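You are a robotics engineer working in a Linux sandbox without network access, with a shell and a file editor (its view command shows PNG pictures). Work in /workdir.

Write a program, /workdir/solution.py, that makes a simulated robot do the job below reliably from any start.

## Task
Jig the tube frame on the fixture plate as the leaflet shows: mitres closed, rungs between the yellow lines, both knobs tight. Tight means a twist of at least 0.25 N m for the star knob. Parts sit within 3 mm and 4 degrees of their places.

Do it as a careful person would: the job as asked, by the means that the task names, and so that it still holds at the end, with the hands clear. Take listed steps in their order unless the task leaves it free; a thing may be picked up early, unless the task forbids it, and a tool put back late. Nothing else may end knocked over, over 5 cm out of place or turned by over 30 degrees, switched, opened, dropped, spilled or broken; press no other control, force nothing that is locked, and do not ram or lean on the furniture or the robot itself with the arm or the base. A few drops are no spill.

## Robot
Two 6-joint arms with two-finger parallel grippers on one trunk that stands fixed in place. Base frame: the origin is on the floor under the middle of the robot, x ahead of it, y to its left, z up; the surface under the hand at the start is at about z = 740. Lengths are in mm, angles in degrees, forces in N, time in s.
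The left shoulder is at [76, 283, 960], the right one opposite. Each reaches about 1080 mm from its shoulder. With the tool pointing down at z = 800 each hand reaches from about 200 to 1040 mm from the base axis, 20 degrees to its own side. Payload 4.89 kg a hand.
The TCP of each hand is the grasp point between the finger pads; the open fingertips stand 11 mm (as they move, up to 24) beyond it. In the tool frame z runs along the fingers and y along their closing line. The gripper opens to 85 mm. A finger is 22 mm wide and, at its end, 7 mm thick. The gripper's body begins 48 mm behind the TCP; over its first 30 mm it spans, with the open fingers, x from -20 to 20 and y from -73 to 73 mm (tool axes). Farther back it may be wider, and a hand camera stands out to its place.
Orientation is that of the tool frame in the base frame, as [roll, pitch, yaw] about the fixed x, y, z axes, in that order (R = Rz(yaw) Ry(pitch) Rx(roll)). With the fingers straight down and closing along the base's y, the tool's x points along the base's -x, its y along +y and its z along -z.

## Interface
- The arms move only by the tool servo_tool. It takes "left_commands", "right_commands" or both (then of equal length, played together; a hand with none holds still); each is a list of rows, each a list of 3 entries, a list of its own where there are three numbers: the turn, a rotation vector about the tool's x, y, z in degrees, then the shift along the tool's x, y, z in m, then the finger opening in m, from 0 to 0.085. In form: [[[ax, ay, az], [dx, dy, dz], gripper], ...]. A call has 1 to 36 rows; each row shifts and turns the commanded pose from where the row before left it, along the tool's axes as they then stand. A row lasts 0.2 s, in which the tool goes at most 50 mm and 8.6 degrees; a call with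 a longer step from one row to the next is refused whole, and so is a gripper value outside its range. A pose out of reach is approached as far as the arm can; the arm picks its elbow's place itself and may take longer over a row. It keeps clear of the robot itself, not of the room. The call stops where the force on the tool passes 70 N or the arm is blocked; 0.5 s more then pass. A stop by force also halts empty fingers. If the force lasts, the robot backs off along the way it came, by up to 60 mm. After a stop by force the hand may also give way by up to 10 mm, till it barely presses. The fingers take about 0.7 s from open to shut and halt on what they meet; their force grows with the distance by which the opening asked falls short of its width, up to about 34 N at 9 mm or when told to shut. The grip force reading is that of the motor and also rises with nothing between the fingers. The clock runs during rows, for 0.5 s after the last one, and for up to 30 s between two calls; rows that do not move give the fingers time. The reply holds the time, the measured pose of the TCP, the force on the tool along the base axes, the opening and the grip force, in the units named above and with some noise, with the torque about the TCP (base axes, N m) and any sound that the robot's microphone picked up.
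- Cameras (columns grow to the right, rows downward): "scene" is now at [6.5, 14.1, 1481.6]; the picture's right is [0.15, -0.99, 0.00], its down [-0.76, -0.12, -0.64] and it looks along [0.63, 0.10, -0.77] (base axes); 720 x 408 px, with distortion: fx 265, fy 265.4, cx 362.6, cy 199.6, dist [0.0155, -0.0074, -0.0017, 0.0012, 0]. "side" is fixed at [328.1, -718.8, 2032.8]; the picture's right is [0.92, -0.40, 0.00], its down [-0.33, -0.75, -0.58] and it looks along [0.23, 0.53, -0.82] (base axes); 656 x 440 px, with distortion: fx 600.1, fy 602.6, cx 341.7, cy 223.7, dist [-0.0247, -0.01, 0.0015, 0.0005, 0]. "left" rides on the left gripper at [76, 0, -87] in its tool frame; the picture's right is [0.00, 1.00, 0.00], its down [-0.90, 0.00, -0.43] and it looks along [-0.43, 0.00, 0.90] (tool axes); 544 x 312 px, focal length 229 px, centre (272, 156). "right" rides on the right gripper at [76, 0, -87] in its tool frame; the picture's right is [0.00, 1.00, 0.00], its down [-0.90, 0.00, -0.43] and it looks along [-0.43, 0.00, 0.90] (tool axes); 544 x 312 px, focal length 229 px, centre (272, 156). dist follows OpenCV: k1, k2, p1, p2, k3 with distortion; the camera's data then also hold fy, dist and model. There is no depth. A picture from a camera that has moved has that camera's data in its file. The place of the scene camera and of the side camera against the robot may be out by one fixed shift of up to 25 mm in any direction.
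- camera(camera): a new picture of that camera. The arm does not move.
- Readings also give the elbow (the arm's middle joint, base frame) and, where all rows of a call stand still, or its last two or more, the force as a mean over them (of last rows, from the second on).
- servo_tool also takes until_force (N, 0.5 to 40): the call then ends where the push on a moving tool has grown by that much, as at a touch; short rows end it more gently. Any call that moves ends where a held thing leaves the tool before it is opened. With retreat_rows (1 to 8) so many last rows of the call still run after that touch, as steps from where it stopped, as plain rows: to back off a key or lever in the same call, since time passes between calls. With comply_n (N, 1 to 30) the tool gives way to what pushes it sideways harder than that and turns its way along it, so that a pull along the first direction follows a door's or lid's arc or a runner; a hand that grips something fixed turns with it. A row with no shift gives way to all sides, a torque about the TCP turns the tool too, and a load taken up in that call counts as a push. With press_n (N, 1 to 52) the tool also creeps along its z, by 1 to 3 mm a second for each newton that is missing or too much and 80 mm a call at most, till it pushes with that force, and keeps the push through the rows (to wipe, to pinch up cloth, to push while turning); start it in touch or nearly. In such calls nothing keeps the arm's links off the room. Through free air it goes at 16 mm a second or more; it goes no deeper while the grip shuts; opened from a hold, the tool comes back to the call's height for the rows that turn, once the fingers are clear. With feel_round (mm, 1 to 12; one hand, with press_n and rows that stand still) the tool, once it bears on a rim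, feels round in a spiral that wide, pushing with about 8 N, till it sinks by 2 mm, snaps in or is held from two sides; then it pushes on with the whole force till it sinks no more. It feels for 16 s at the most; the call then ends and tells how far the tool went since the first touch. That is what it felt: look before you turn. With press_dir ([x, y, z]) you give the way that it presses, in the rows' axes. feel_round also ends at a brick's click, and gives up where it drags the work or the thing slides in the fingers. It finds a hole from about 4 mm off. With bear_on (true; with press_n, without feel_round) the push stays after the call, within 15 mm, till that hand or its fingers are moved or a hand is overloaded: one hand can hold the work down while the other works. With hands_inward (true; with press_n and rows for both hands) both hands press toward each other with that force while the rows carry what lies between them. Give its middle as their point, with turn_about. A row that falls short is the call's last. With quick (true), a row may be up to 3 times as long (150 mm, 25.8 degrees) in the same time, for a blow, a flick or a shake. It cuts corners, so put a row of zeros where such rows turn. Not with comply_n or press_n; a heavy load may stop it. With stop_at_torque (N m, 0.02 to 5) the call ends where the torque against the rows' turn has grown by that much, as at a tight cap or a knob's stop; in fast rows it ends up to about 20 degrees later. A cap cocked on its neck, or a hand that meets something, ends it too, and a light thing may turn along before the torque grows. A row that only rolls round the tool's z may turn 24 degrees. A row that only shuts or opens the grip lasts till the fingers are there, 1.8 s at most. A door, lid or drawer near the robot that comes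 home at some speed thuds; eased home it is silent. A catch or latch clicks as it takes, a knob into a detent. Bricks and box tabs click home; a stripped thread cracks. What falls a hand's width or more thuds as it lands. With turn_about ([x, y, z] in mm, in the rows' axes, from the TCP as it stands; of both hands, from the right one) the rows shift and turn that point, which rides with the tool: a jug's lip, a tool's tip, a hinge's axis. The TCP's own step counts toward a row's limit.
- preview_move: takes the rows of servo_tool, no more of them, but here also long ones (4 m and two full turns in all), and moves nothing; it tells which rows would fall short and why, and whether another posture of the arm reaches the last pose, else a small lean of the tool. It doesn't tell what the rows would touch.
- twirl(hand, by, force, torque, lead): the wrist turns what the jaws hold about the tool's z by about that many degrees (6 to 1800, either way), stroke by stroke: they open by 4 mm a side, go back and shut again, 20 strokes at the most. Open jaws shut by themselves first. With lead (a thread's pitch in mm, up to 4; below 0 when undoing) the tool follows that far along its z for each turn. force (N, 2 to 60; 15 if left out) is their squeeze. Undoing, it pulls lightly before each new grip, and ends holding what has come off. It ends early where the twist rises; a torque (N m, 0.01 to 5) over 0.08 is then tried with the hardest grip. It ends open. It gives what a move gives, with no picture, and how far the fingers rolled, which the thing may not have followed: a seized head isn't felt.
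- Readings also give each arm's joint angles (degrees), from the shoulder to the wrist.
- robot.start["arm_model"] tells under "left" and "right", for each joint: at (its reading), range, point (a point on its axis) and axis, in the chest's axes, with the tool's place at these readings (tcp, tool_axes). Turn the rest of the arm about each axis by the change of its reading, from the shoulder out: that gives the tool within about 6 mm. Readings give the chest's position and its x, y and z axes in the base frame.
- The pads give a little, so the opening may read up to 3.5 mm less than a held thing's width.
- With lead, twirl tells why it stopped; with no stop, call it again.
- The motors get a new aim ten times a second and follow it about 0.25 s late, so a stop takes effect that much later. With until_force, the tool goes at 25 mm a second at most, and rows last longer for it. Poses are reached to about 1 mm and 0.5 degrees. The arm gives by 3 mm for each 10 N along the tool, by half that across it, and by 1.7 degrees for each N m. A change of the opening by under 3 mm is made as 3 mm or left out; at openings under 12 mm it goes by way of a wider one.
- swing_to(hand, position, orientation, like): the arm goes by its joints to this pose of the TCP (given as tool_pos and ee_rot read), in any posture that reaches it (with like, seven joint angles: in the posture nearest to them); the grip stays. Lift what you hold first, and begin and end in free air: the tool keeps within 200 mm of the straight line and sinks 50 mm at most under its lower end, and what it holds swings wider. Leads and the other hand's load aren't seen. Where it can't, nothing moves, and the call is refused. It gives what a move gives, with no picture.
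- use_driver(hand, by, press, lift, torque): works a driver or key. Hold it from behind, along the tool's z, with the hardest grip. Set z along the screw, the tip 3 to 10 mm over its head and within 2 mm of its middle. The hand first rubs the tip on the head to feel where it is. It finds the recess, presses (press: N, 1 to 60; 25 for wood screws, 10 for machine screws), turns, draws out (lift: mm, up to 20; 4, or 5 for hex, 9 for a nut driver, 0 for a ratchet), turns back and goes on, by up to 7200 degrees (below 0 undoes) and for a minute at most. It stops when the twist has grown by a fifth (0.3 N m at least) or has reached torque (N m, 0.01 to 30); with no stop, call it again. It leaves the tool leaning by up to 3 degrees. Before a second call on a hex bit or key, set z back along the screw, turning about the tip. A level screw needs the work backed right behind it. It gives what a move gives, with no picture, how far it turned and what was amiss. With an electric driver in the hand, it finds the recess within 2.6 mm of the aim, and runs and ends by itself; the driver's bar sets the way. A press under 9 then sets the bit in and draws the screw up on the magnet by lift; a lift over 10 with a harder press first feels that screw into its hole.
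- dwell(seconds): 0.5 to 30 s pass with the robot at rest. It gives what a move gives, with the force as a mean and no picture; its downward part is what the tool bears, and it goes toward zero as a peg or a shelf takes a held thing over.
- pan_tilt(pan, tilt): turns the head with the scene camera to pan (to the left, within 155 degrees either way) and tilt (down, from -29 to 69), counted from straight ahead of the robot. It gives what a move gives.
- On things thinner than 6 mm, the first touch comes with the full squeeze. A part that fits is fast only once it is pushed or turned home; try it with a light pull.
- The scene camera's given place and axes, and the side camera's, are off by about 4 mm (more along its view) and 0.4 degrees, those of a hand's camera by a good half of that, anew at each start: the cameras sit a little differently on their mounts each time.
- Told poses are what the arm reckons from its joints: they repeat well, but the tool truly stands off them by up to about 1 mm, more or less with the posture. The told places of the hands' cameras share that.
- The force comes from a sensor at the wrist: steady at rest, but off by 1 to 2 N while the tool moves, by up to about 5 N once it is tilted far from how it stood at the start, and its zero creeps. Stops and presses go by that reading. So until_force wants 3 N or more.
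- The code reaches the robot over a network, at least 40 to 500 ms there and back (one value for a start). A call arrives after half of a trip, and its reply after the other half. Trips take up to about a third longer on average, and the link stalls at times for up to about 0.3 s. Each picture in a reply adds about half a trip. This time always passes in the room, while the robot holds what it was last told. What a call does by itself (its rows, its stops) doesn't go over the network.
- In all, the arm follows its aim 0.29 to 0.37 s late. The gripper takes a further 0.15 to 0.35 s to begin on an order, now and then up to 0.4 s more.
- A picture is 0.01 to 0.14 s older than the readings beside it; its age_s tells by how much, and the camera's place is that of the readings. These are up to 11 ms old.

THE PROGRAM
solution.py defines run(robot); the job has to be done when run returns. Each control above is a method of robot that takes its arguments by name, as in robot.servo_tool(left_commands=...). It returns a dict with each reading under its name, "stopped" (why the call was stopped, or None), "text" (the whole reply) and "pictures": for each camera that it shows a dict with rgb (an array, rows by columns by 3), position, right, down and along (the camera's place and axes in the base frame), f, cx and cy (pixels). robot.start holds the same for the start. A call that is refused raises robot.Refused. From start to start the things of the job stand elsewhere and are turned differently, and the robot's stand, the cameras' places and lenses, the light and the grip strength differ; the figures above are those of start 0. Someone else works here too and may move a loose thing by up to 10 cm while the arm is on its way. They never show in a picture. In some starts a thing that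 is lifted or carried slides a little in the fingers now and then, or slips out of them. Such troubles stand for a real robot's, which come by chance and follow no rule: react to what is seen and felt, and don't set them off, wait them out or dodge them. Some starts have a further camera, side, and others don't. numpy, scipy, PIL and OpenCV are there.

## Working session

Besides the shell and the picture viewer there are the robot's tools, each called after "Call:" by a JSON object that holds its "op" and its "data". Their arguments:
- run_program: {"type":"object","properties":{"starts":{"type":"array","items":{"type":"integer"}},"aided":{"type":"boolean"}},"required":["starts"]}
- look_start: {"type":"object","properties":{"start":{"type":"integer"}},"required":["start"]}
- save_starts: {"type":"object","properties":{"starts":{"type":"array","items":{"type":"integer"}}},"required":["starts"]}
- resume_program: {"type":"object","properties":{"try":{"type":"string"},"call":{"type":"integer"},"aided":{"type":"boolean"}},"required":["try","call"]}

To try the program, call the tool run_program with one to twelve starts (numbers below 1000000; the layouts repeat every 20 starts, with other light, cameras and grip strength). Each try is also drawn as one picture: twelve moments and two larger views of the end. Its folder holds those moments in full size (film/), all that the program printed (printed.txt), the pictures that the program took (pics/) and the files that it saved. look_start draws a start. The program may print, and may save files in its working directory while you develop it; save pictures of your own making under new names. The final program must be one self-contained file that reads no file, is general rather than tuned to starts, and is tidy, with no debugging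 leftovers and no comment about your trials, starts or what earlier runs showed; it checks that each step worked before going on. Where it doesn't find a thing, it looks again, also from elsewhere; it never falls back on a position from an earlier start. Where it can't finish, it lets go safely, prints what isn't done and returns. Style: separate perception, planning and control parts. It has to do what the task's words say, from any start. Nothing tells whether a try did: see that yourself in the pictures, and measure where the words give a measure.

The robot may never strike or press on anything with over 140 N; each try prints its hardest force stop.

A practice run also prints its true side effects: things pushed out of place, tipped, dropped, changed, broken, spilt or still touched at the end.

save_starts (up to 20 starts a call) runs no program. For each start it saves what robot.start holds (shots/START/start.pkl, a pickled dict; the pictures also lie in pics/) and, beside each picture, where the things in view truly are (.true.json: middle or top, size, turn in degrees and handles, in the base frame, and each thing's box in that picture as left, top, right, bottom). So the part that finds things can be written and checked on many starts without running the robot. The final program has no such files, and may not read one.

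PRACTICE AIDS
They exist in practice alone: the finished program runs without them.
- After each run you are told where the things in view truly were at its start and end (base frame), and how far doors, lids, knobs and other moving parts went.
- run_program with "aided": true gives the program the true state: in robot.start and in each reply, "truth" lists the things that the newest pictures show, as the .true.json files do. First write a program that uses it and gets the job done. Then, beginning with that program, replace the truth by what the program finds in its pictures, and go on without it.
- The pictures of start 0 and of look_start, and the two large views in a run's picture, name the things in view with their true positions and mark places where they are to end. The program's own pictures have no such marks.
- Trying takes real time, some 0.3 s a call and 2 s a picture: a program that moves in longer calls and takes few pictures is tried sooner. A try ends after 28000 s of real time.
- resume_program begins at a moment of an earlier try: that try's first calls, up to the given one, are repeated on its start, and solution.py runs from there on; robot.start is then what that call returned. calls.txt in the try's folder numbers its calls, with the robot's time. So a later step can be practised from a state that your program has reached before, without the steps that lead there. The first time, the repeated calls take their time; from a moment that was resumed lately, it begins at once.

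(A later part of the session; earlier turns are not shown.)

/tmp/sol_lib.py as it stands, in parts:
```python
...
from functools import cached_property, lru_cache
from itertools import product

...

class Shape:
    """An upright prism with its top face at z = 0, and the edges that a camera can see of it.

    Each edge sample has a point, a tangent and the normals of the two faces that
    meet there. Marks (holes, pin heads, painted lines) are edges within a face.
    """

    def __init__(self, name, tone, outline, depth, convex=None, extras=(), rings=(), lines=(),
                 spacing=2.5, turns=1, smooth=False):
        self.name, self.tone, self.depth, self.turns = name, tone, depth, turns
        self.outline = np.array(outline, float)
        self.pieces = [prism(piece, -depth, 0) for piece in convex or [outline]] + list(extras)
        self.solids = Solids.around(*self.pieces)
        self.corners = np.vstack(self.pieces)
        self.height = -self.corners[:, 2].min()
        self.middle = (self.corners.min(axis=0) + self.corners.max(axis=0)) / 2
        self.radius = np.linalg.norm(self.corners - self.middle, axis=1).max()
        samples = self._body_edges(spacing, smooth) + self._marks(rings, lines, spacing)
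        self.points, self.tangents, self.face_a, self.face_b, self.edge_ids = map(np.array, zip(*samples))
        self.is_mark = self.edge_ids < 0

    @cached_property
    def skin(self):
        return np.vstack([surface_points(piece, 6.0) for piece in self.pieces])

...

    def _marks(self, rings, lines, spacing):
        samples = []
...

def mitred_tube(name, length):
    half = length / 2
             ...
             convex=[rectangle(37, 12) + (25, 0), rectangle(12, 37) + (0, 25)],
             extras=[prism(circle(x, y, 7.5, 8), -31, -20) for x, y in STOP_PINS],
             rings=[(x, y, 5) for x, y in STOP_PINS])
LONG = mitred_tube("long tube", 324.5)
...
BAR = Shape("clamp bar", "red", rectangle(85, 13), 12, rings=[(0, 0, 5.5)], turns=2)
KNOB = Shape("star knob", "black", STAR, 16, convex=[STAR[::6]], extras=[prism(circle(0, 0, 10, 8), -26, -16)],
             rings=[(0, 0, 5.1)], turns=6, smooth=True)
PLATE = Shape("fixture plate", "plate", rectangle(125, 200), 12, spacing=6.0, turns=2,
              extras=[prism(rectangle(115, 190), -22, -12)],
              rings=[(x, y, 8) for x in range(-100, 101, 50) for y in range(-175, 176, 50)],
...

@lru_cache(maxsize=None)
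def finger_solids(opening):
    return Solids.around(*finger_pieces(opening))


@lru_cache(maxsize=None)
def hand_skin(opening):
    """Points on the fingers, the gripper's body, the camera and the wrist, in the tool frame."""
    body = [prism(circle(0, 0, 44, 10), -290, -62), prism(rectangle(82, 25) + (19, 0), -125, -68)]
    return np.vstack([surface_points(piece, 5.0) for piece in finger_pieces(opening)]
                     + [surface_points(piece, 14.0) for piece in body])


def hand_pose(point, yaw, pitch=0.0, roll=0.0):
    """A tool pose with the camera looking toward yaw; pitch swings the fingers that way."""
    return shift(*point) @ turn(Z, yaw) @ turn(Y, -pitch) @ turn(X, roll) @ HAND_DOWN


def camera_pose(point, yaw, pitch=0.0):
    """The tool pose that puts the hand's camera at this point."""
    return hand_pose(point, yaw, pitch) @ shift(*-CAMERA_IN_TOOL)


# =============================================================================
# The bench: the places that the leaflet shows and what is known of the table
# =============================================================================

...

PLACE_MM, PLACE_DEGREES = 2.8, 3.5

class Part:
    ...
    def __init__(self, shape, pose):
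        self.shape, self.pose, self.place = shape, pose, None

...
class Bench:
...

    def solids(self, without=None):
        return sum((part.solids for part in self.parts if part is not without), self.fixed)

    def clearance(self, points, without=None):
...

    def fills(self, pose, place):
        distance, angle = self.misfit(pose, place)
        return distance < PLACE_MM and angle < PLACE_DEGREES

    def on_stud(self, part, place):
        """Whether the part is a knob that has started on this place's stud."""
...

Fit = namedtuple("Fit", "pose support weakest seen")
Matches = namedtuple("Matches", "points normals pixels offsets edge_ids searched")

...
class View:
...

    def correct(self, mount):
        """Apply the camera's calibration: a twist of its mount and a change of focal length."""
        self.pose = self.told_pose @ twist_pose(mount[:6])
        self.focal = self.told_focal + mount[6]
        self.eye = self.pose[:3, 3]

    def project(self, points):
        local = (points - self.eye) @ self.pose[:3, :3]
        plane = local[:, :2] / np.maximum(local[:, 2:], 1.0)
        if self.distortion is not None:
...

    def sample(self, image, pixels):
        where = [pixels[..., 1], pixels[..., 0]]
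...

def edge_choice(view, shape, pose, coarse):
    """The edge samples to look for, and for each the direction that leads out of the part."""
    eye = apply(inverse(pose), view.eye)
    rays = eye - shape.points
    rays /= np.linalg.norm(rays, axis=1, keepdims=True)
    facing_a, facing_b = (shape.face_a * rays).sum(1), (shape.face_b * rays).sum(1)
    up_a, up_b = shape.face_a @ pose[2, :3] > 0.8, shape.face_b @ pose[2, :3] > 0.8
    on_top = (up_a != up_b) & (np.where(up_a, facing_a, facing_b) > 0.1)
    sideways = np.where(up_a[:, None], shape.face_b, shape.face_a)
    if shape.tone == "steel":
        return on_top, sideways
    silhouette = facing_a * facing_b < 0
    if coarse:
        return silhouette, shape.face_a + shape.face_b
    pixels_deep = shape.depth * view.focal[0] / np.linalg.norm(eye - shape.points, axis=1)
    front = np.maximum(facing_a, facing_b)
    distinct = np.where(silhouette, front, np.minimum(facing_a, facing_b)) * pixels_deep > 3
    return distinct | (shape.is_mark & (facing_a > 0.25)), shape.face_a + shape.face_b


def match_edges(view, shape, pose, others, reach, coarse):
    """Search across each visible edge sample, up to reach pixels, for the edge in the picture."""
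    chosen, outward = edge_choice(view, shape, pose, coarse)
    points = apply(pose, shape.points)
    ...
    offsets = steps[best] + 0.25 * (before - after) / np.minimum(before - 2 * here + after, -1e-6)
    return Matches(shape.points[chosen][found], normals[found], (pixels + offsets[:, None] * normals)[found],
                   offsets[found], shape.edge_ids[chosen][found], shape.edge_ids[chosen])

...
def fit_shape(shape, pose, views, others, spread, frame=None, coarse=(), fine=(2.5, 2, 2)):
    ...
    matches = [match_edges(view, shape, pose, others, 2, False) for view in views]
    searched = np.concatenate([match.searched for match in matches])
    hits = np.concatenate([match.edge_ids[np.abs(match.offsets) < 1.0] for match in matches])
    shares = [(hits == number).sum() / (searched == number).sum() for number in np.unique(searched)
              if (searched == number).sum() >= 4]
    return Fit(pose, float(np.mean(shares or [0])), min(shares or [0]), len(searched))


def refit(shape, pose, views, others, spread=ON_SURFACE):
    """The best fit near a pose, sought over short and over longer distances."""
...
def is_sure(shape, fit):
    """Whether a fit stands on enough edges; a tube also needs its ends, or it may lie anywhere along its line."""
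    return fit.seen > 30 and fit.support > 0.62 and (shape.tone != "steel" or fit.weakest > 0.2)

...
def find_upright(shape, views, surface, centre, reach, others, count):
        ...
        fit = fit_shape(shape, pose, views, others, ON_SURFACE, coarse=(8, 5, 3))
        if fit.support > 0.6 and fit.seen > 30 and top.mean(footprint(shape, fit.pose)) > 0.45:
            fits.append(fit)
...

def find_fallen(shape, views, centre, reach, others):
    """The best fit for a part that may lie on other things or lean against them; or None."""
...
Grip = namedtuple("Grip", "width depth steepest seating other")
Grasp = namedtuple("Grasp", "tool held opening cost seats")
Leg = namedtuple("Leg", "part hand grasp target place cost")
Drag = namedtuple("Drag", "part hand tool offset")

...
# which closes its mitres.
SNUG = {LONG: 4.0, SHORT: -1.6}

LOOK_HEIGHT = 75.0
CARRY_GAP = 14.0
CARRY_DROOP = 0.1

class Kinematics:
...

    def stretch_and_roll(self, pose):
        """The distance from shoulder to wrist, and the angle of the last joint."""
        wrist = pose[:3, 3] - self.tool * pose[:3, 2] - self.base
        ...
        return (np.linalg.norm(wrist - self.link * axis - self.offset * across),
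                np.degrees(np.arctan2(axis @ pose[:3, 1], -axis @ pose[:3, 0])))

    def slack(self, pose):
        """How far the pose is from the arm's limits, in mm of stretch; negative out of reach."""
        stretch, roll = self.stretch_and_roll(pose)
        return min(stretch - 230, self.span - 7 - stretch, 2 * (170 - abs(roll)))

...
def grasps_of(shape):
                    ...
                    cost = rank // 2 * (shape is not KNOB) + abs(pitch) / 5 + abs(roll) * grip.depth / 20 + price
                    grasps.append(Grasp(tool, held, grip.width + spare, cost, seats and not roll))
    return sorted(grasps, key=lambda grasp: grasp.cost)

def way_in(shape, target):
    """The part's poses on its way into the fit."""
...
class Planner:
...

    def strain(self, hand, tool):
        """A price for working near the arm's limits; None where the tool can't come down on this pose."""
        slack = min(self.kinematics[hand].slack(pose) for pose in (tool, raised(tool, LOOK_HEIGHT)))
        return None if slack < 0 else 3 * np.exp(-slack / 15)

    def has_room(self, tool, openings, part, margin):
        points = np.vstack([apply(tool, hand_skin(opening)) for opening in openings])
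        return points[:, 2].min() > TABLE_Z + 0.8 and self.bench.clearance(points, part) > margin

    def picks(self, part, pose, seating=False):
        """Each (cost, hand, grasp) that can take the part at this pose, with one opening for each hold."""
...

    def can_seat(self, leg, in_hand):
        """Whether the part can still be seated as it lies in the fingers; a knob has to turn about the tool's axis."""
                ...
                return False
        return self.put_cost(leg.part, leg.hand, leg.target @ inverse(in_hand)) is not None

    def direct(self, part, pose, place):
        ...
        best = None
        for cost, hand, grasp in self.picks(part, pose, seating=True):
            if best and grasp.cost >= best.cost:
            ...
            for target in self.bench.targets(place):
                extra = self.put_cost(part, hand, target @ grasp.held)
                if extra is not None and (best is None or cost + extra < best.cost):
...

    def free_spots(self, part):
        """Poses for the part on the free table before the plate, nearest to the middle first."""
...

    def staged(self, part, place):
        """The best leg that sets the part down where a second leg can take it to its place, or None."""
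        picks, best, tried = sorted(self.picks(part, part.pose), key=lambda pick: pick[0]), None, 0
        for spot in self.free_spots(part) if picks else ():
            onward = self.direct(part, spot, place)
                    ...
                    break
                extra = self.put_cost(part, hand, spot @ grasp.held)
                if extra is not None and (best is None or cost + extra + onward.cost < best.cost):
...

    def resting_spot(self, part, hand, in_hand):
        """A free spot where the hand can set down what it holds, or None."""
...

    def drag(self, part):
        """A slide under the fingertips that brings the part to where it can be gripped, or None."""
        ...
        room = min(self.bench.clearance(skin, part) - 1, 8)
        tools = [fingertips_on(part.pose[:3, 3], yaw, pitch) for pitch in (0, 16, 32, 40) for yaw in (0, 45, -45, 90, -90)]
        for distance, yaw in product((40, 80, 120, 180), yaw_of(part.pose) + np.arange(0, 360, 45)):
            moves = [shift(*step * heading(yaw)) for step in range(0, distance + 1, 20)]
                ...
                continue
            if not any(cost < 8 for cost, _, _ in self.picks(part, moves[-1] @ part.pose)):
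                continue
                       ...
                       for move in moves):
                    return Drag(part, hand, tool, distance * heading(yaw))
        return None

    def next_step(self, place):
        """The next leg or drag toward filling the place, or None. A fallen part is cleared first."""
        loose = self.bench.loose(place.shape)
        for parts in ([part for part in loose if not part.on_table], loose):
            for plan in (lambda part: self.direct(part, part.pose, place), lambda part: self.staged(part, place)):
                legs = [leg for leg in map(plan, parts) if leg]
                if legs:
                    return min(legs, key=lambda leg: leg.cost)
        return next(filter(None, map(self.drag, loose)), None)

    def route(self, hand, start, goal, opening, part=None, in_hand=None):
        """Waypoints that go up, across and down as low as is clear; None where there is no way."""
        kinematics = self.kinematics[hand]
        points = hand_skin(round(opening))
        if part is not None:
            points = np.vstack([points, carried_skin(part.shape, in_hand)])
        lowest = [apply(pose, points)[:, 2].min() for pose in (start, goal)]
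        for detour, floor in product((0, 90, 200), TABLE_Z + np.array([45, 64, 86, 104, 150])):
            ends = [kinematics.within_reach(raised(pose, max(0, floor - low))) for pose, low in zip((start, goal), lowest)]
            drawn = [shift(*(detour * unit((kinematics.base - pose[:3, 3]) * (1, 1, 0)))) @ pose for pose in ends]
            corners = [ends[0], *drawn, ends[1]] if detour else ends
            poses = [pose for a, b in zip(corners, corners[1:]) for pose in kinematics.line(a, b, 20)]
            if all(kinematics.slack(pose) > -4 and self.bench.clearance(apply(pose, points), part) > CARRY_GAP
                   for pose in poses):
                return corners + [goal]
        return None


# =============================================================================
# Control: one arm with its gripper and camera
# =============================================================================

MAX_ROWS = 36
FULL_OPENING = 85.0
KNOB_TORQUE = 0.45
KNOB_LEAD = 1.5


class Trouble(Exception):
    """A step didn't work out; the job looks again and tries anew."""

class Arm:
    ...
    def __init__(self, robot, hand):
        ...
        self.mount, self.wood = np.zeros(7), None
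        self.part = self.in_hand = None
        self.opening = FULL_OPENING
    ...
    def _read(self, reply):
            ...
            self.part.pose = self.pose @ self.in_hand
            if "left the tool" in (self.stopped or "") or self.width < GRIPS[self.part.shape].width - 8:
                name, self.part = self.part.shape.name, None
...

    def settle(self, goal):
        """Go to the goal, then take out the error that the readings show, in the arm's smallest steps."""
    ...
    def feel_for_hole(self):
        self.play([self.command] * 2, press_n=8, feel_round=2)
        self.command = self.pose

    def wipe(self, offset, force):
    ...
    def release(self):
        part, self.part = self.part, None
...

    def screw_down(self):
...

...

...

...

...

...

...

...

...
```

View /workdir/pics/b.png

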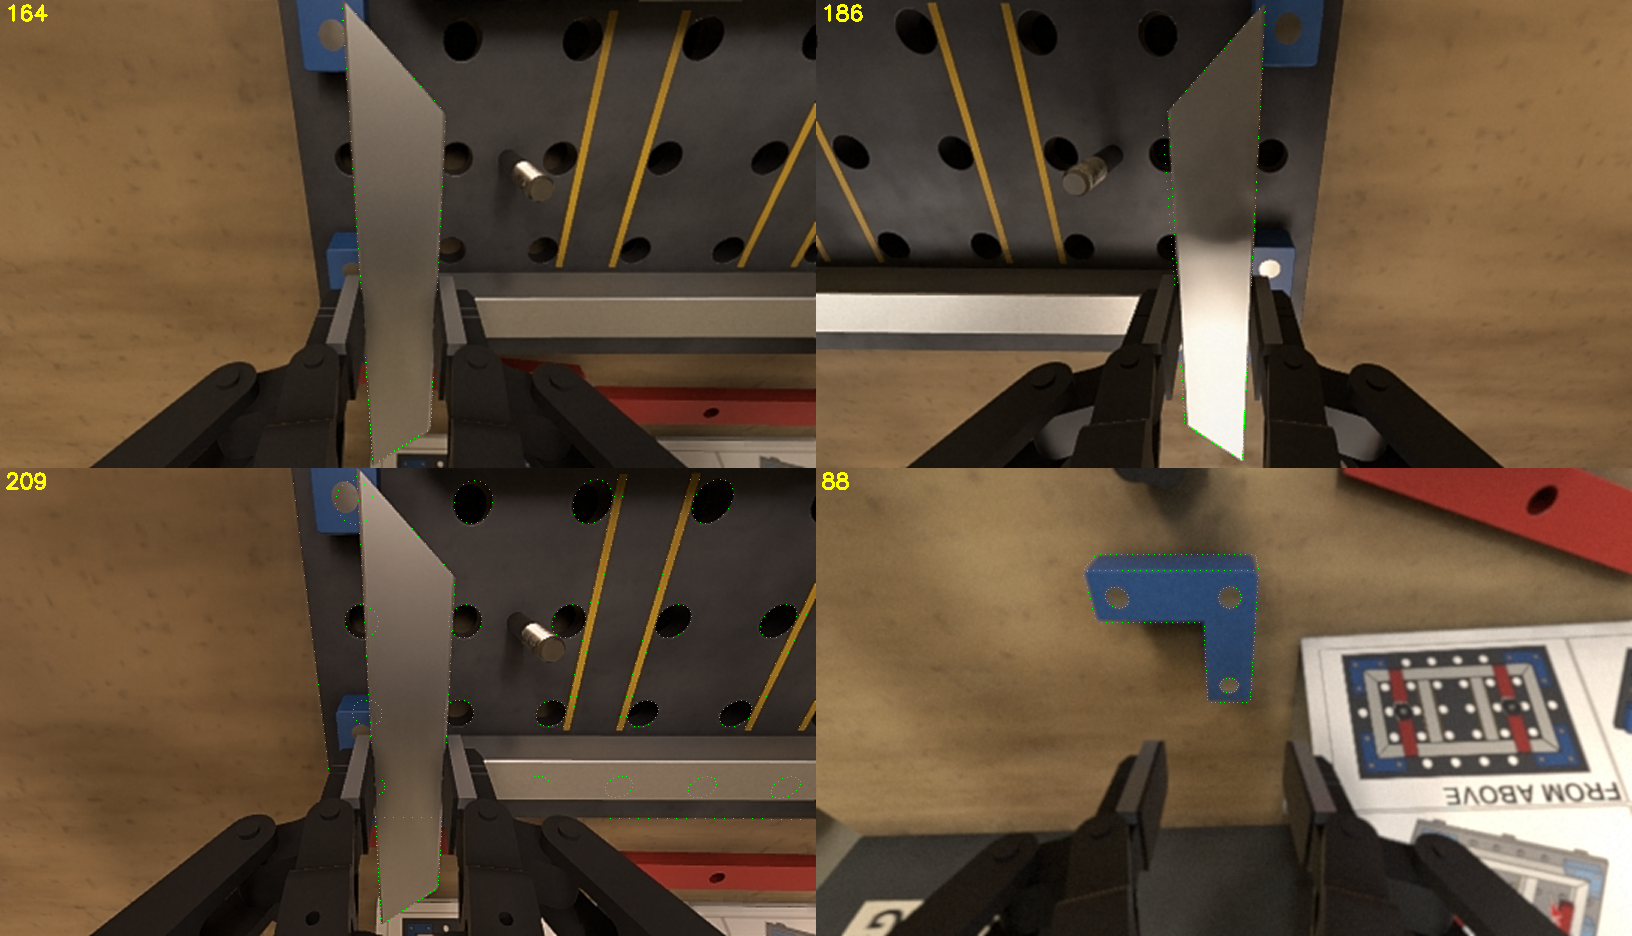

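```bash
cd /workdir && python3 - <<'E'
import glob,re,numpy as np,collections
np.set_printoptions(precision=2,suppress=True,linewidth=200)
D=collections.defaultdict(list)
for f in sorted(glob.glob('runs/013*/log.txt')):
    for l in open(f):
        m=re.match(r'\[\d+\] .* (stop|long tube|short tube|rung|bar|knob):',l)
        if m: cur=m.group(1)
        m=re.match(r'    (seated|plate|snug|settle) \[(.*?)\]',l)
        if m: D[m.group(1),cur].append([float(x) for x in m.group(2).split()][:3])
for k in sorted(D): a=np.array(D[k]); print(k,len(a),'mean',a.mean(0),'sd',a.std(0),'max',np.abs(a).max(0))
E
grep -h "^right\|^left" runs/013*/log.txt
```

```text
('plate', 'bar') 8 mean [0.08 0.29 0.19] sd [0.33 0.51 0.39] max [0.76 1.28 1.  ]
('plate', 'knob') 8 mean [0.28 0.48 0.44] sd [0.45 0.61 0.54] max [1.01 1.19 1.16]
('plate', 'long tube') 8 mean [0.22 0.37 0.26] sd [0.43 0.58 0.54] max [1.13 1.39 1.23]
('plate', 'rung') 8 mean [-0.02 -0.04  0.05] sd [0.13 0.2  0.12] max [0.28 0.49 0.29]
('plate', 'short tube') 9 mean [0.19 0.41 0.54] sd [0.38 0.72 0.55] max [0.86 1.67 1.53]
('plate', 'stop') 22 mean [-0.06  0.08  0.59] sd [0.56 1.   0.72] max [1.27 2.07 1.96]
('seated', 'bar') 8 mean [-0.47 -0.27 -0.29] sd [1.01 0.72 1.01] max [2.67 1.73 2.93]
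('seated', 'knob') 8 mean [ 0.44  0.55 17.84] sd [0.67 0.7  6.99] max [ 1.32  1.35 27.61]
('seated', 'long tube') 8 mean [0.42 0.9  0.04] sd [0.7  0.47 0.1 ] max [1.28 1.43 0.22]
('seated', 'rung') 8 mean [ 0.   -0.36 -0.07] sd [0.   0.52 0.19] max [0.01 1.52 0.26]
('seated', 'short tube') 8 mean [-0.   -1.74 -0.08] sd [0.01 0.8  0.17] max [0.01 2.66 0.3 ]
('seated', 'stop') 22 mean [-0.22 -0.08 -0.07] sd [0.88 0.73 0.28] max [1.64 2.03 1.02]
('settle', 'bar') 8 mean [ 0.1   0.12 -0.3 ] sd [0.24 0.33 0.51] max [0.44 0.79 0.94]
('settle', 'knob') 8 mean [-0.12  0.23  0.07] sd [0.38 0.11 0.45] max [0.76 0.41 0.97]
('settle', 'long tube') 8 mean [-0.11 -0.08  0.1 ] sd [0.37 0.35 0.6 ] max [0.76 0.85 1.2 ]
('settle', 'rung') 8 mean [-0.07  0.08 -0.07] sd [0.39 0.33 0.5 ] max [0.64 0.62 1.02]
('settle', 'short tube') 9 mean [ 0.04 -0.07 -0.04] sd [0.32 0.38 0.37] max [0.59 0.73 0.75]
('settle', 'stop') 22 mean [0.03 0.03 0.05] sd [0.3  0.3  0.42] max [0.53 0.55 0.8 ]
('snug', 'long tube') 8 mean [0.41 1.03 0.48] sd [0.43 0.21 0.52] max [1.08 1.34 1.33]
('snug', 'short tube') 8 mean [-0.26 -1.5   0.57] sd [0.3  0.37 0.74] max [0.62 2.09 2.38]
right [-0.79 -0.36  4.97 -0.04  0.07 -0.1   0.3 ] [773.11  49.4  761.4 ]
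left [-1.34 -0.23  2.44  0.03 -0.14 -0.01  0.24] [774.58  49.8  761.8 ]
right [ 0.05 -1.29 -0.63  0.18 -0.17  0.25  0.  ] [774.41  50.76 762.12]
left [-2.59  1.35 -0.78  0.04  0.04 -0.21 -0.19] [775.    51.04 762.07]
right [-0.96 -2.85  2.74 -0.34  0.05 -0.13  0.16] [ 674.49 -101.15  762.26]
left [-0.67  1.22  6.04  0.2   0.06  0.31 -0.14] [674.75 -99.9  761.72]
right [-1.32 -0.81 -1.73  0.02  0.35  0.07 -0.78] [675.35 -98.82 762.28]
left [ 2.32 -0.53 -2.98 -0.1   0.1  -0.21 -0.83] [674.82 -99.91 761.37]
right [ 2.09  1.2  -1.5   0.21  0.04  0.31 -0.56] [725.75  50.53 762.63]
left [-0.21 -0.41 -3.89  0.07 -0.09 -0.17 -0.53] [725.59  50.64 762.59]
right [-0.59  0.4  -0.63  0.11  0.1  -0.37  0.13] [675.18   0.49 762.04]
left [ 3.09 -2.93  2.62 -0.09  0.01 -0.28  0.16] [674.4   -0.78 760.94]
```

View /workdir/start0/pics/000_side.png

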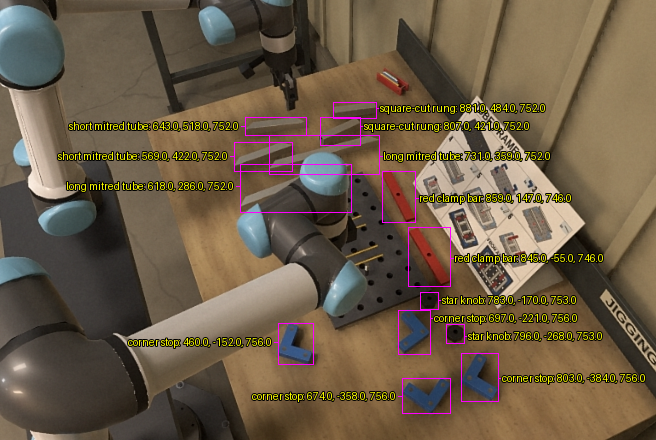

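```bash
cd /workdir && python3 - <<'E'
def sub(path, *pairs):
    s=open(path).read()
    for a,b in pairs:
        if isinstance(a,tuple):
            i=s.index(a[0]); j=s.index(a[1],i) if a[1] else len(s); s=s[:i]+b+s[j:]
        else:
            assert a in s,(path,a); s=s.replace(a,b)
    open(path,'w').write(s)
open('dev/ed.py','w').write('''def sub(path, *pairs):
    s=open(path).read()
    for a,b in pairs:
        if isinstance(a,tuple):
            i=s.index(a[0]); j=s.index(a[1],i) if a[1] else len(s); s=s[:i]+b+s[j:]
        else:
            assert a in s,(path,a); s=s.replace(a,b)
    open(path,'w').write(s)
''')
sub('src/1_geometry.py',
("from itertools import product","from itertools import islice, product"),
(('class Shape:','    @cached_property\n    def skin'),'''class Shape:
    """An upright prism with its top face at z = 0 and round pegs below, and the edges that a camera can see of it.

    Each edge sample has a point, a tangent and the normals of the two faces that
    meet there. Marks (holes, pin heads, painted lines) are edges within a face.
    """

    def __init__(self, name, tone, outline, depth, convex=None, foot=(), pegs=(), rings=(), lines=(),
                 spacing=2.5, turns=1, smooth=False):
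        self.name, self.tone, self.depth, self.turns = name, tone, depth, turns
        self.outline = np.array(outline, float)
        self.body = [prism(piece, -depth, 0) for piece in convex or [outline]]
        self.pieces = self.body + list(foot) + [prism(circle(x, y, radius, 8), -depth - length, -depth)
                                                for x, y, radius, length in pegs]
        self.solids = Solids.around(*self.pieces)
        self.corners = np.vstack(self.pieces)
        self.height = -self.corners[:, 2].min()
        self.middle = (self.corners.min(axis=0) + self.corners.max(axis=0)) / 2
        self.radius = np.linalg.norm(self.corners - self.middle, axis=1).max()
        samples = self._body_edges(spacing, smooth) + self._peg_edges(pegs) + self._marks(rings, lines, spacing)
        self.points, self.tangents, self.face_a, self.face_b, self.edge_ids = map(np.array, zip(*samples))
        self.is_mark, self.is_peg = self.edge_ids < 0, self.points[:, 2] < -depth - 1

'''),
('    def _marks(self','''    def _peg_edges(self, pegs):
        return [(np.array([x + radius * px, y + radius * py, -self.depth - length]), np.array([-py, px, 0]),
                 -Z, np.array([px, py, 0]), 100 + number)
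                for number, (x, y, radius, length) in enumerate(pegs) for px, py in circle(0, 0, 1, 16)]

    def _marks(self'''),
('''             extras=[prism(circle(x, y, 7.5, 8), -31, -20) for x, y in STOP_PINS],
             rings=[(x, y, 5) for x, y in STOP_PINS])''','''             pegs=[(x, y, 7.5, 11) for x, y in STOP_PINS], rings=[(x, y, 5) for x, y in STOP_PINS])'''),
("extras=[prism(circle(0, 0, 10, 8), -26, -16)],","pegs=[(0, 0, 10, 10)],"),
("extras=[prism(rectangle(115, 190)","foot=[prism(rectangle(115, 190)"),
("def mitred_tube(",'''def rolled(shape, degrees):
    """The turn of a shape about its long axis."""
    return shift(*shape.middle) @ turn(X, degrees) @ shift(*-shape.middle)


def mitred_tube('''),
)
sub('src/2_bench.py',
("self.shape, self.pose, self.place = shape, pose, None","self.shape, self.pose = shape, pose\n        self.place, self.tight = None, False"),
("    def on_stud(",'''    def note_seated(self):
        """Give the open places to the parts that lie in them; a knob has to have been tightened."""
        for place in self.open_places():
            for part in self.loose(place.shape):
                if self.fills(part.pose, place) and (part.tight or part.shape is not KNOB):
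                    part.place = place

    def on_stud('''),
("    def fills(self, pose, place):\n        distance, angle = self.misfit(pose, place)\n        return distance < PLACE_MM and angle < PLACE_DEGREES",
 "    def fills(self, pose, place, leeway=1.0):\n        distance, angle = self.misfit(pose, place)\n        return distance < leeway * PLACE_MM and angle < leeway * PLACE_DEGREES"),
("PLACE_MM, PLACE_DEGREES = 2.8, 3.5","PLACE_MM, PLACE_DEGREES = 2.7, 3.0"),
)
sub('src/3_perception.py',
('"pose support weakest seen"','"pose support ends seen"'),
('"points normals pixels offsets edge_ids searched"','"points normals pixels offsets searched found"'),
('''    def correct(self, mount):
        """Apply the camera's calibration: a twist of its mount and a change of focal length."""
        self.pose = self.told_pose @ twist_pose(mount[:6])
        self.focal = self.told_focal + mount[6]
        self.eye = self.pose[:3, 3]
''','''    def correct(self, mount):
        """Apply the camera's calibration: a twist of its mount and a change of focal length."""
        self.pose = self.told_pose @ twist_pose(mount[:6])
        self.focal = self.told_focal + mount[6]

    @property
    def eye(self):
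        return self.pose[:3, 3]
'''),
('    def sample(self','''    def rays(self, pixels):
        """A hand camera's lines of sight through the pixels."""
        return np.c_[(pixels - self.centre) / self.focal, np.ones(len(pixels))] @ self.pose[:3, :3].T

    def covered_by(self, solids):
        """A mask of a hand camera's pixels that look at the solids."""
        rows, columns = self.rgb.shape[:2]
        grid = np.stack(np.meshgrid(np.arange(0.5, columns, 2), np.arange(0.5, rows, 2)), -1)
        hit = solids.hide(self.eye, self.eye + 2000 * self.rays(grid.reshape(-1, 2))).reshape(grid.shape[:2])
        return hit.repeat(2, 0).repeat(2, 1)[:rows, :columns]

    def sample(self'''),
(('def edge_choice(','def match_edges('),'''def edge_choice(view, shape, pose, coarse):
    """The edge samples to look for, those of them that have to show, and the directions that lead out of the part."""
    eye = apply(inverse(pose), view.eye)
    rays = eye - shape.points
    rays /= np.linalg.norm(rays, axis=1, keepdims=True)
    facing_a, facing_b = (shape.face_a * rays).sum(1), (shape.face_b * rays).sum(1)
    if shape.tone == "steel":
        up_a, up_b = shape.face_a @ pose[2, :3] > 0.72, shape.face_b @ pose[2, :3] > 0.72
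        on_top = (up_a != up_b) & (np.where(up_a, facing_a, facing_b) > 0.1)
        return on_top, on_top, np.where(up_a[:, None], shape.face_b, shape.face_a)
    silhouette, outward = facing_a * facing_b < 0, shape.face_a + shape.face_b
    if coarse:
        return silhouette & ~shape.is_peg, silhouette, outward
    pixels_deep = shape.depth * view.focal[0] / np.linalg.norm(eye - shape.points, axis=1)
    front = np.maximum(facing_a, facing_b)
    distinct = np.where(silhouette, front, np.minimum(facing_a, facing_b)) * pixels_deep > 3
    marks = shape.is_mark & (facing_a > 0.25)
    return distinct | marks, silhouette | marks, outward


'''),
("    chosen, outward = edge_choice(view, shape, pose, coarse)","    chosen, needed, outward = edge_choice(view, shape, pose, coarse)"),
('''    return Matches(shape.points[chosen][found], normals[found], (pixels + offsets[:, None] * normals)[found],
                   offsets[found], shape.edge_ids[chosen][found], shape.edge_ids[chosen])''',
'''    numbers = np.flatnonzero(chosen)
    return Matches(shape.points[numbers[found]], normals[found], (pixels + offsets[:, None] * normals)[found],
                   offsets[found], numbers[needed[chosen]], numbers[found & needed[chosen] & (np.abs(offsets) < 1)])'''),
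(('    searched = np.concatenate([match.searched','def refit('),'''    searched = np.concatenate([match.searched for match in matches])
    tried, hits = Counter(shape.edge_ids[searched]), Counter(shape.edge_ids[np.concatenate([m.found for m in matches])])
    shares = {edge: hits[edge] / count for edge, count in tried.items() if count >= 4}
    ends = [shares.get(edge, 0) for edge in set(shape.edge_ids[np.abs(shape.tangents[:, 0]) < 0.9])]
    return Fit(pose, float(np.mean(list(shares.values()) or [0])), max(ends), len(searched))


'''),
('''a tube also needs its ends, or it may lie anywhere along its line."""
    return fit.seen > 30 and fit.support > 0.62 and (shape.tone != "steel" or fit.weakest > 0.2)''',
'''a tube also needs an end, or it may lie anywhere along its line."""
    return fit.seen > 24 and fit.support > 0.6 and (shape.tone != "steel" or fit.ends > 0.5)'''),
("        if fit.support > 0.6 and fit.seen > 30 and top.mean","        if is_sure(shape, fit) and top.mean"),
(('def find_fallen(',None),'''class Evidence:
    """What the hand cameras' views show of one material, beyond the known parts that are made of it."""

    def __init__(self, views, tone, known):
        self.views = views
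        self.maps = [np.where(view.covered_by((known + view.fingers).grown(2.0)), np.nan,
                              cv2.GaussianBlur(view.tones[tone], (0, 0), 1.5)) for view in views]

    def at(self, points):
        """How well the views agree that the material is at each point."""
        total, count = np.zeros(len(points)), np.full(len(points), 0.4)
        for view, image in zip(self.views, self.maps):
            shown = np.flatnonzero(view.shows(points, 0))
            columns, rows = np.round(view.project(points[shown])).astype(int).T
            values = image[rows, columns]
            total[shown] += np.nan_to_num(values)
            count[shown] += ~np.isnan(values)
        return np.where(points[:, 2] > TABLE_Z - 2, (total + 0.1) / count, 0)

    def seeds(self, centre, reach, count, random):
        """The points within reach of the centre where the material most likely is."""
        points = [np.empty((0, 3))]
        for view, image in zip(self.views, self.maps):
            pixels = np.argwhere(image > 0.5)[:, ::-1]
            rays = view.rays(pixels[random.integers(len(pixels), size=6000)] if len(pixels) else pixels)
            heights = TABLE_Z + random.uniform(5, 90, len(rays))
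            points.append(view.eye + rays * ((heights - view.eye[2]) / np.minimum(rays[:, 2], -0.05))[:, None])
        points = np.vstack(points)
        points = points[np.linalg.norm((points - centre)[:, :2], axis=1) < reach]
        return points[np.argsort(-self.at(points) - random.uniform(0, 0.3, len(points)))[:count]]


def rough_poses(shape, evidence, centre, reach, count):
    """Distinct poses that fill the shape with its material, by a random search from many seeds."""
    random = np.random.default_rng(0)
    middles = evidence.seeds(centre, reach, 500, random)
    if not len(middles):
        return []
    probes = np.vstack([surface_points(piece, 6.0) for piece in shape.body])
    level = shape.tone == "steel"
    if level:
        probes = probes[probes[:, 2] == 0]
    probes = probes[random.permutation(len(probes))[:70]] - shape.middle
    turns = Rotation.from_quat(random.normal(size=(len(middles), 4)) * ((0, 0, 1, 1) if level else 1))

    def score(middles, turns):
        axes = turns.as_matrix()
        points = middles[:, None] + probes @ axes.transpose(0, 2, 1)
        return evidence.at(points.reshape(-1, 3)).reshape(len(middles), -1).mean(1) * (axes[:, 2, 2] > 0.72 if level else 1)

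    scores = score(middles, turns)
    for size in np.geomspace(0.5 * shape.radius, 1.0, 110):
        moved = middles + random.normal(size=middles.shape) * size * random.uniform(0, 0.7, (len(middles), 1))
        swing = random.normal(size=middles.shape) * size / shape.radius * random.uniform(0, 1.5, (len(middles), 1))
        turned = Rotation.from_rotvec(swing) * turns
        new = score(moved, turned)
        better = new > scores
        middles[better], scores[better] = moved[better], new[better]
        turns = Rotation.from_quat(np.where(better[:, None], turned.as_quat(), turns.as_quat()))
    poses = []
    for i in np.argsort(-scores):
        pose = shift(*middles[i]) @ turn(turns[i].as_rotvec(degrees=True), 1.0) @ shift(*-shape.middle)
        if len(poses) < count and all(np.abs(apply(pose, shape.corners) - apply(other, shape.corners)).max() > 9
                                      for other in poses):
            poses.append(pose)
    return poses


def find_fallen(shape, bench, views, centre, reach):
    """The best fit for a part that may lie any way up, on the table or on other things; or None."""
    alike = sum((part.solids for part in bench.parts if part.shape.tone == shape.tone), Solids())
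    others, fits = bench.solids(), []
    lyings = [np.eye(4)]
    if shape in (LONG, SHORT):
        lyings = [rolled(shape, roll) for roll in (0, 90, 270)] + [turn(Z, 180)]
    for pose in rough_poses(shape, Evidence(views, shape.tone, alike), centre, reach, 24 // len(lyings)):
        for lying in lyings:
            fit = fit_shape(shape, pose @ lying, views, others, UNCONSTRAINED, coarse=(6, 4, 3), fine=(3, 2, 2, 2))
            skin = apply(fit.pose, shape.skin)
            gap = min(others.distance(skin).min(), skin[:, 2].min() - TABLE_Z)
            print("       try", apply(fit.pose, shape.middle).round(), "tilt %.0f gap %.1f" % (tilt_of(fit.pose), gap), "s%.2f w%.2f n%d" % fit[1:]) if VERBOSE else 0  # DBG
            if is_sure(shape, fit) and abs(gap) < 4:
                fits.append(fit)
    fit = max(fits, key=lambda fit: fit.support, default=None)
    if fit and shape is BAR and tilt_of(fit.pose) > 90:
        return fit._replace(pose=fit.pose @ rolled(BAR, 180))
    return fit


def tie_to_plate(bench, view):
    """Correct the view's place so that the plate, if it shows, stands where the bench has it."""
    fit = register_plate(view, bench.plate, bench.solids_of_parts().grown(1.0))
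    if is_sure(PLATE, fit) and fit.seen > 80:
        view.pose = bench.plate @ inverse(fit.pose) @ view.pose


def fit_known(bench, part, views):
    """A known part's fit; on the plate, the edges that butt against its neighbours are left out."""
    if part.on_table or tilt_of(part.pose) > 5:
        return refit(part.shape, part.pose, views, bench.solids(part))
    return refit(part.shape, part.pose, views, bench.solids_of_parts(part).grown(2.5), IN_PLACE)


def find_missing_parts(bench, views, centre, reach, fallen=True):
    """Add to the bench the missing parts that the views show within reach of the centre."""
    for shape in filter(bench.missing, PART_SHAPES):
        fits = find_upright(shape, views, TABLE_Z, centre, reach, bench.solids(), bench.missing(shape))
        print("  found", shape.name, [(apply(f.pose, shape.middle)[:2].round(), round(f.support, 2)) for f in fits])  # DBG
        if fallen and (not fits or fits[0].support < 0.9):
            fit = find_fallen(shape, bench, views, centre, reach)
            if fit: print("  fallen", shape.name, apply(fit.pose, shape.middle).round(1), "tilt %.1f" % tilt_of(fit.pose), "s%.2f w%.2f n%d" % fit[1:])  # DBG
            if fit and (not fits or fit.support > fits[0].support + 0.04):
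                fits = [fit]
        bench.parts += [Part(shape, fit.pose) for fit in fits]


def update_bench(bench, views, centre, reach):
    """Measure anew the parts that the views show, and look for those that have gone.

    A seated part that can't be made out keeps its place unless it turns up elsewhere.
    """
    for view in views:
        tie_to_plate(bench, view)
    gone = []
    for part in bench.parts:
        if np.linalg.norm((part.middle - centre)[:2]) < reach + part.shape.radius:
            fit = fit_known(bench, part, views)
            print("     check", part.shape.name, part.middle.round(), pose_twist(inverse(part.pose) @ fit.pose), "s%.2f w%.2f n%d" % fit[1:])  # DBG
            if fit.seen > 24 and fit.support < (0.45 if part.place else 0.7):
                gone.append(part)
            elif fit.seen > 60:
                part.pose = fit.pose
                if part.place and not bench.fills(part.pose, part.place, leeway=1.3):
                    part.place = None
    bench.parts = [part for part in bench.parts if part not in gone]
    find_missing_parts(bench, views, centre, reach)
    bench.note_seated()
    for part in gone:
        if bench.missing(part.shape) and any(place is part.place for place in bench.open_places()):
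            bench.parts.append(part)
VERBOSE = False  # DBG
'''),
)
sub('src/2_bench.py',
('''    def solids(self, without=None):
        return sum((part.solids for part in self.parts if part is not without), self.fixed)
''','''    def solids_of_parts(self, without=None):
        return sum((part.solids for part in self.parts if part is not without), Solids())

    def solids(self, without=None):
        return self.fixed + self.solids_of_parts(without)
'''))
sub('dev/off.py',("ch,_=edge_choice","ch,_,_=edge_choice"))

sub('src/4_planning.py',
('"tool held opening cost seats"','"tool held width opening cost seats"'),
("grasps.append(Grasp(tool, held, grip.width + spare,","grasps.append(Grasp(tool, held, grip.width, grip.width + spare,"),
("LOOK_HEIGHT = 75.0\nCARRY_GAP = 14.0\n",'''# How a fallen part can be set down on its way back to upright. The first ones end upright: a tube or bar that lay
# on its side is let go so far over that it tips the rest of the way.
TIPPING, ON_SIDE = [turn(X, 33), turn(X, -33)], [turn(X, 90), turn(X, -90)]
RESTS = {STOP: ([np.eye(4)], [turn(X, 90), turn(Y, -90)]), KNOB: ([np.eye(4)], ON_SIDE[:1]),
         LONG: (TIPPING, ON_SIDE), SHORT: (TIPPING, ON_SIDE), BAR: (TIPPING, ON_SIDE), RUNG: ([], [])}

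LOOK_HEIGHT = 75.0
STEEPEST_LEAN = 60.0
FARTHEST_ACROSS = 300.0
CARRY_GAP = 14.0
'''),
('''    def stretch_and_roll(self, pose):
        """The distance from shoulder to wrist, and the angle of the last joint."""''','''    def wrist(self, pose):
        """The wrist's distance from the shoulder, the angle of the last joint and the height of the forearm's end."""'''),
('''                np.degrees(np.arctan2(axis @ pose[:3, 1], -axis @ pose[:3, 0])))''','''                np.degrees(np.arctan2(axis @ pose[:3, 1], -axis @ pose[:3, 0])),
                self.base[2] + wrist[2] - self.link * axis[2] - TABLE_Z)'''),
('''        stretch, roll = self.stretch_and_roll(pose)
        return min(stretch - 230, self.span - 7 - stretch, 2 * (170 - abs(roll)))''','''        stretch, roll, height = self.wrist(pose)
        return min(stretch - 230, self.span - 7 - stretch, 2 * (170 - abs(roll)), 2 * (height - 130))'''),
("self.stretch_and_roll(","self.wrist("),
("def way_in(",'''@lru_cache(maxsize=None)
def turning_grasps_of(shape):
    """The ways to grip a part that lies on its side or its back."""
    grip = GRIPS[shape]
    if shape in (STOP, KNOB):
        width = grip.width
        holds = grip.seating if shape is KNOB else [(x, y, yaw + end) for x, y, yaw in
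                                                    ((32, 0, 0), (0, 32, 90), (48, 0, 0), (0, 48, 90)) for end in (0, 180)]
        tips = [hand_pose((x, y, -shape.depth / 2), yaw, pitch) @ shift(z=beyond)
                for x, y, yaw in holds for pitch in range(-180, 180, 15) for beyond in (6, -2)]
    else:
        width, half = shape.depth, shape.outline[:, 1].max()
        tips = [rolled(shape, roll) @ hand_pose((x, y, half - width / 2 - 8), yaw)
                for roll in (90, -90) for x, y, yaw in from_either_end(0, 25, -25)]
    tools = [tip @ shift(z=-tip_reach(width)) for tip in tips]
    return [Grasp(tool, tool, width, width + spare, price, False) for tool in tools
            if shape.solids.distance(apply(tool, hand_skin(width + 8))).min() > 2.5
            for spare, price in ((18, 0), (10, 2))]


def backed_off(tool):
    """The pose from which the hand looks at what it grips with the tool's pose."""
    return raised(tool @ shift(z=-30), LOOK_HEIGHT - 30)


def way_in('''),
(('    def strain(self','    def has_room('),'''    def strain(self, hand, tool):
        """A price for working near the arm's limits; None where the tool can't come down on this pose."""
        if tilt_of(tool) < 180 - STEEPEST_LEAN or SIDE[hand] * tool[1, 3] < -FARTHEST_ACROSS:
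            return None
        slack = min(self.kinematics[hand].slack(pose) for pose in (tool, backed_off(tool)))
        return None if slack < 0 else 3 * np.exp(-slack / 15)

'''),
(('    def picks(self','    def can_seat('),'''    def picks(self, part, pose, grasps):
        """Each (cost, hand, grasp) that can take the part at this pose, with one opening for each hold."""
        taken = set()
        for grasp in grasps:
            if id(grasp.tool) in taken:
                continue
            tool = pose @ grasp.tool
            strains = {hand: self.strain(hand, tool) for hand in HANDS}
            if any(strain is not None for strain in strains.values()):
                if self.has_room(tool, (grasp.opening, grasp.width), part, 3.0):
                    taken.add(id(grasp.tool))
                    for hand, strain in strains.items():
                        if strain is not None:
                            failures = self.failures[part.shape, hand, grasp.held.tobytes()]
                            yield grasp.cost + strain + 2 * failures, hand, grasp

    def put_cost(self, part, hand, tool, width):
        """The price of letting the part go with the tool at this pose; None where that can't be done."""
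        strain = self.strain(hand, tool)
        return strain if strain is not None and self.has_room(tool, (width + 8,), part, 1.5) else None

'''),
("leg.target @ inverse(in_hand)) is not None","leg.target @ inverse(in_hand), leg.grasp.width) is not None"),
("self.picks(part, pose, seating=True)","self.picks(part, pose, [grasp for grasp in grasps_of(part.shape) if grasp.seats])"),
("target @ grasp.held)","target @ grasp.held, grasp.width)"),
("spot @ grasp.held)","spot @ grasp.held, grasp.width)"),
(('    def free_spots(','    def staged('),'''    def free_spots(self, part, rest=np.eye(4)):
        """Poses for the part on the free table before the plate, nearest to the middle first."""
        shape = part.shape
        lying = rest @ shift(*-shape.middle)
        height = TABLE_Z - apply(lying, shape.corners)[:, 2].min()
        for y in (0, -90, 90, -180, 180, -270, 270):
            for yaw in np.arange(0, 360 / (shape.turns if tilt_of(rest) == 0 else 1), 30):
                pose = flat_pose(self.bench.plate[0, 3] - 215, y, height, yaw) @ lying
                if self.bench.clearance(apply(pose, shape.skin), part) > 22:
                    yield pose

'''),
("        picks, best, tried = sorted(self.picks(part, part.pose), key=lambda pick: pick[0]), None, 0\n",
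 "        picks = sorted(self.picks(part, part.pose, grasps_of(part.shape)), key=lambda pick: pick[0])\n        best, tried = None, 0\n"),
(('    def resting_spot(','    def drag('),'''    def righting(self, part):
        """The first of the fewest legs that stand a fallen part upright again, or None."""
        grasps = turning_grasps_of(part.shape)

        def lean(pose, grasp):
            return (180 - tilt_of(pose @ grasp.tool)) ** 2 / 300

        def spots(rests):
            for spot in [spot for rest in rests for spot in islice(self.free_spots(part, rest), 12)]:
                picks = self.picks(part, raised(spot, 3 * (part.shape.depth in (25, 12))), grasps)
                yield spot, {(hand, id(grasp.tool)): cost + lean(spot, grasp) for cost, hand, grasp in picks}

        picks = list(self.picks(part, part.pose, grasps))
        if not picks:
            return None
        upright, between = RESTS[part.shape]
        goals, halfway = list(spots(upright)), None
        for _ in range(3):
            legs = [Leg(part, hand, grasp, spot, None, cost + lean(part.pose, grasp) + costs[hand, id(grasp.tool)])
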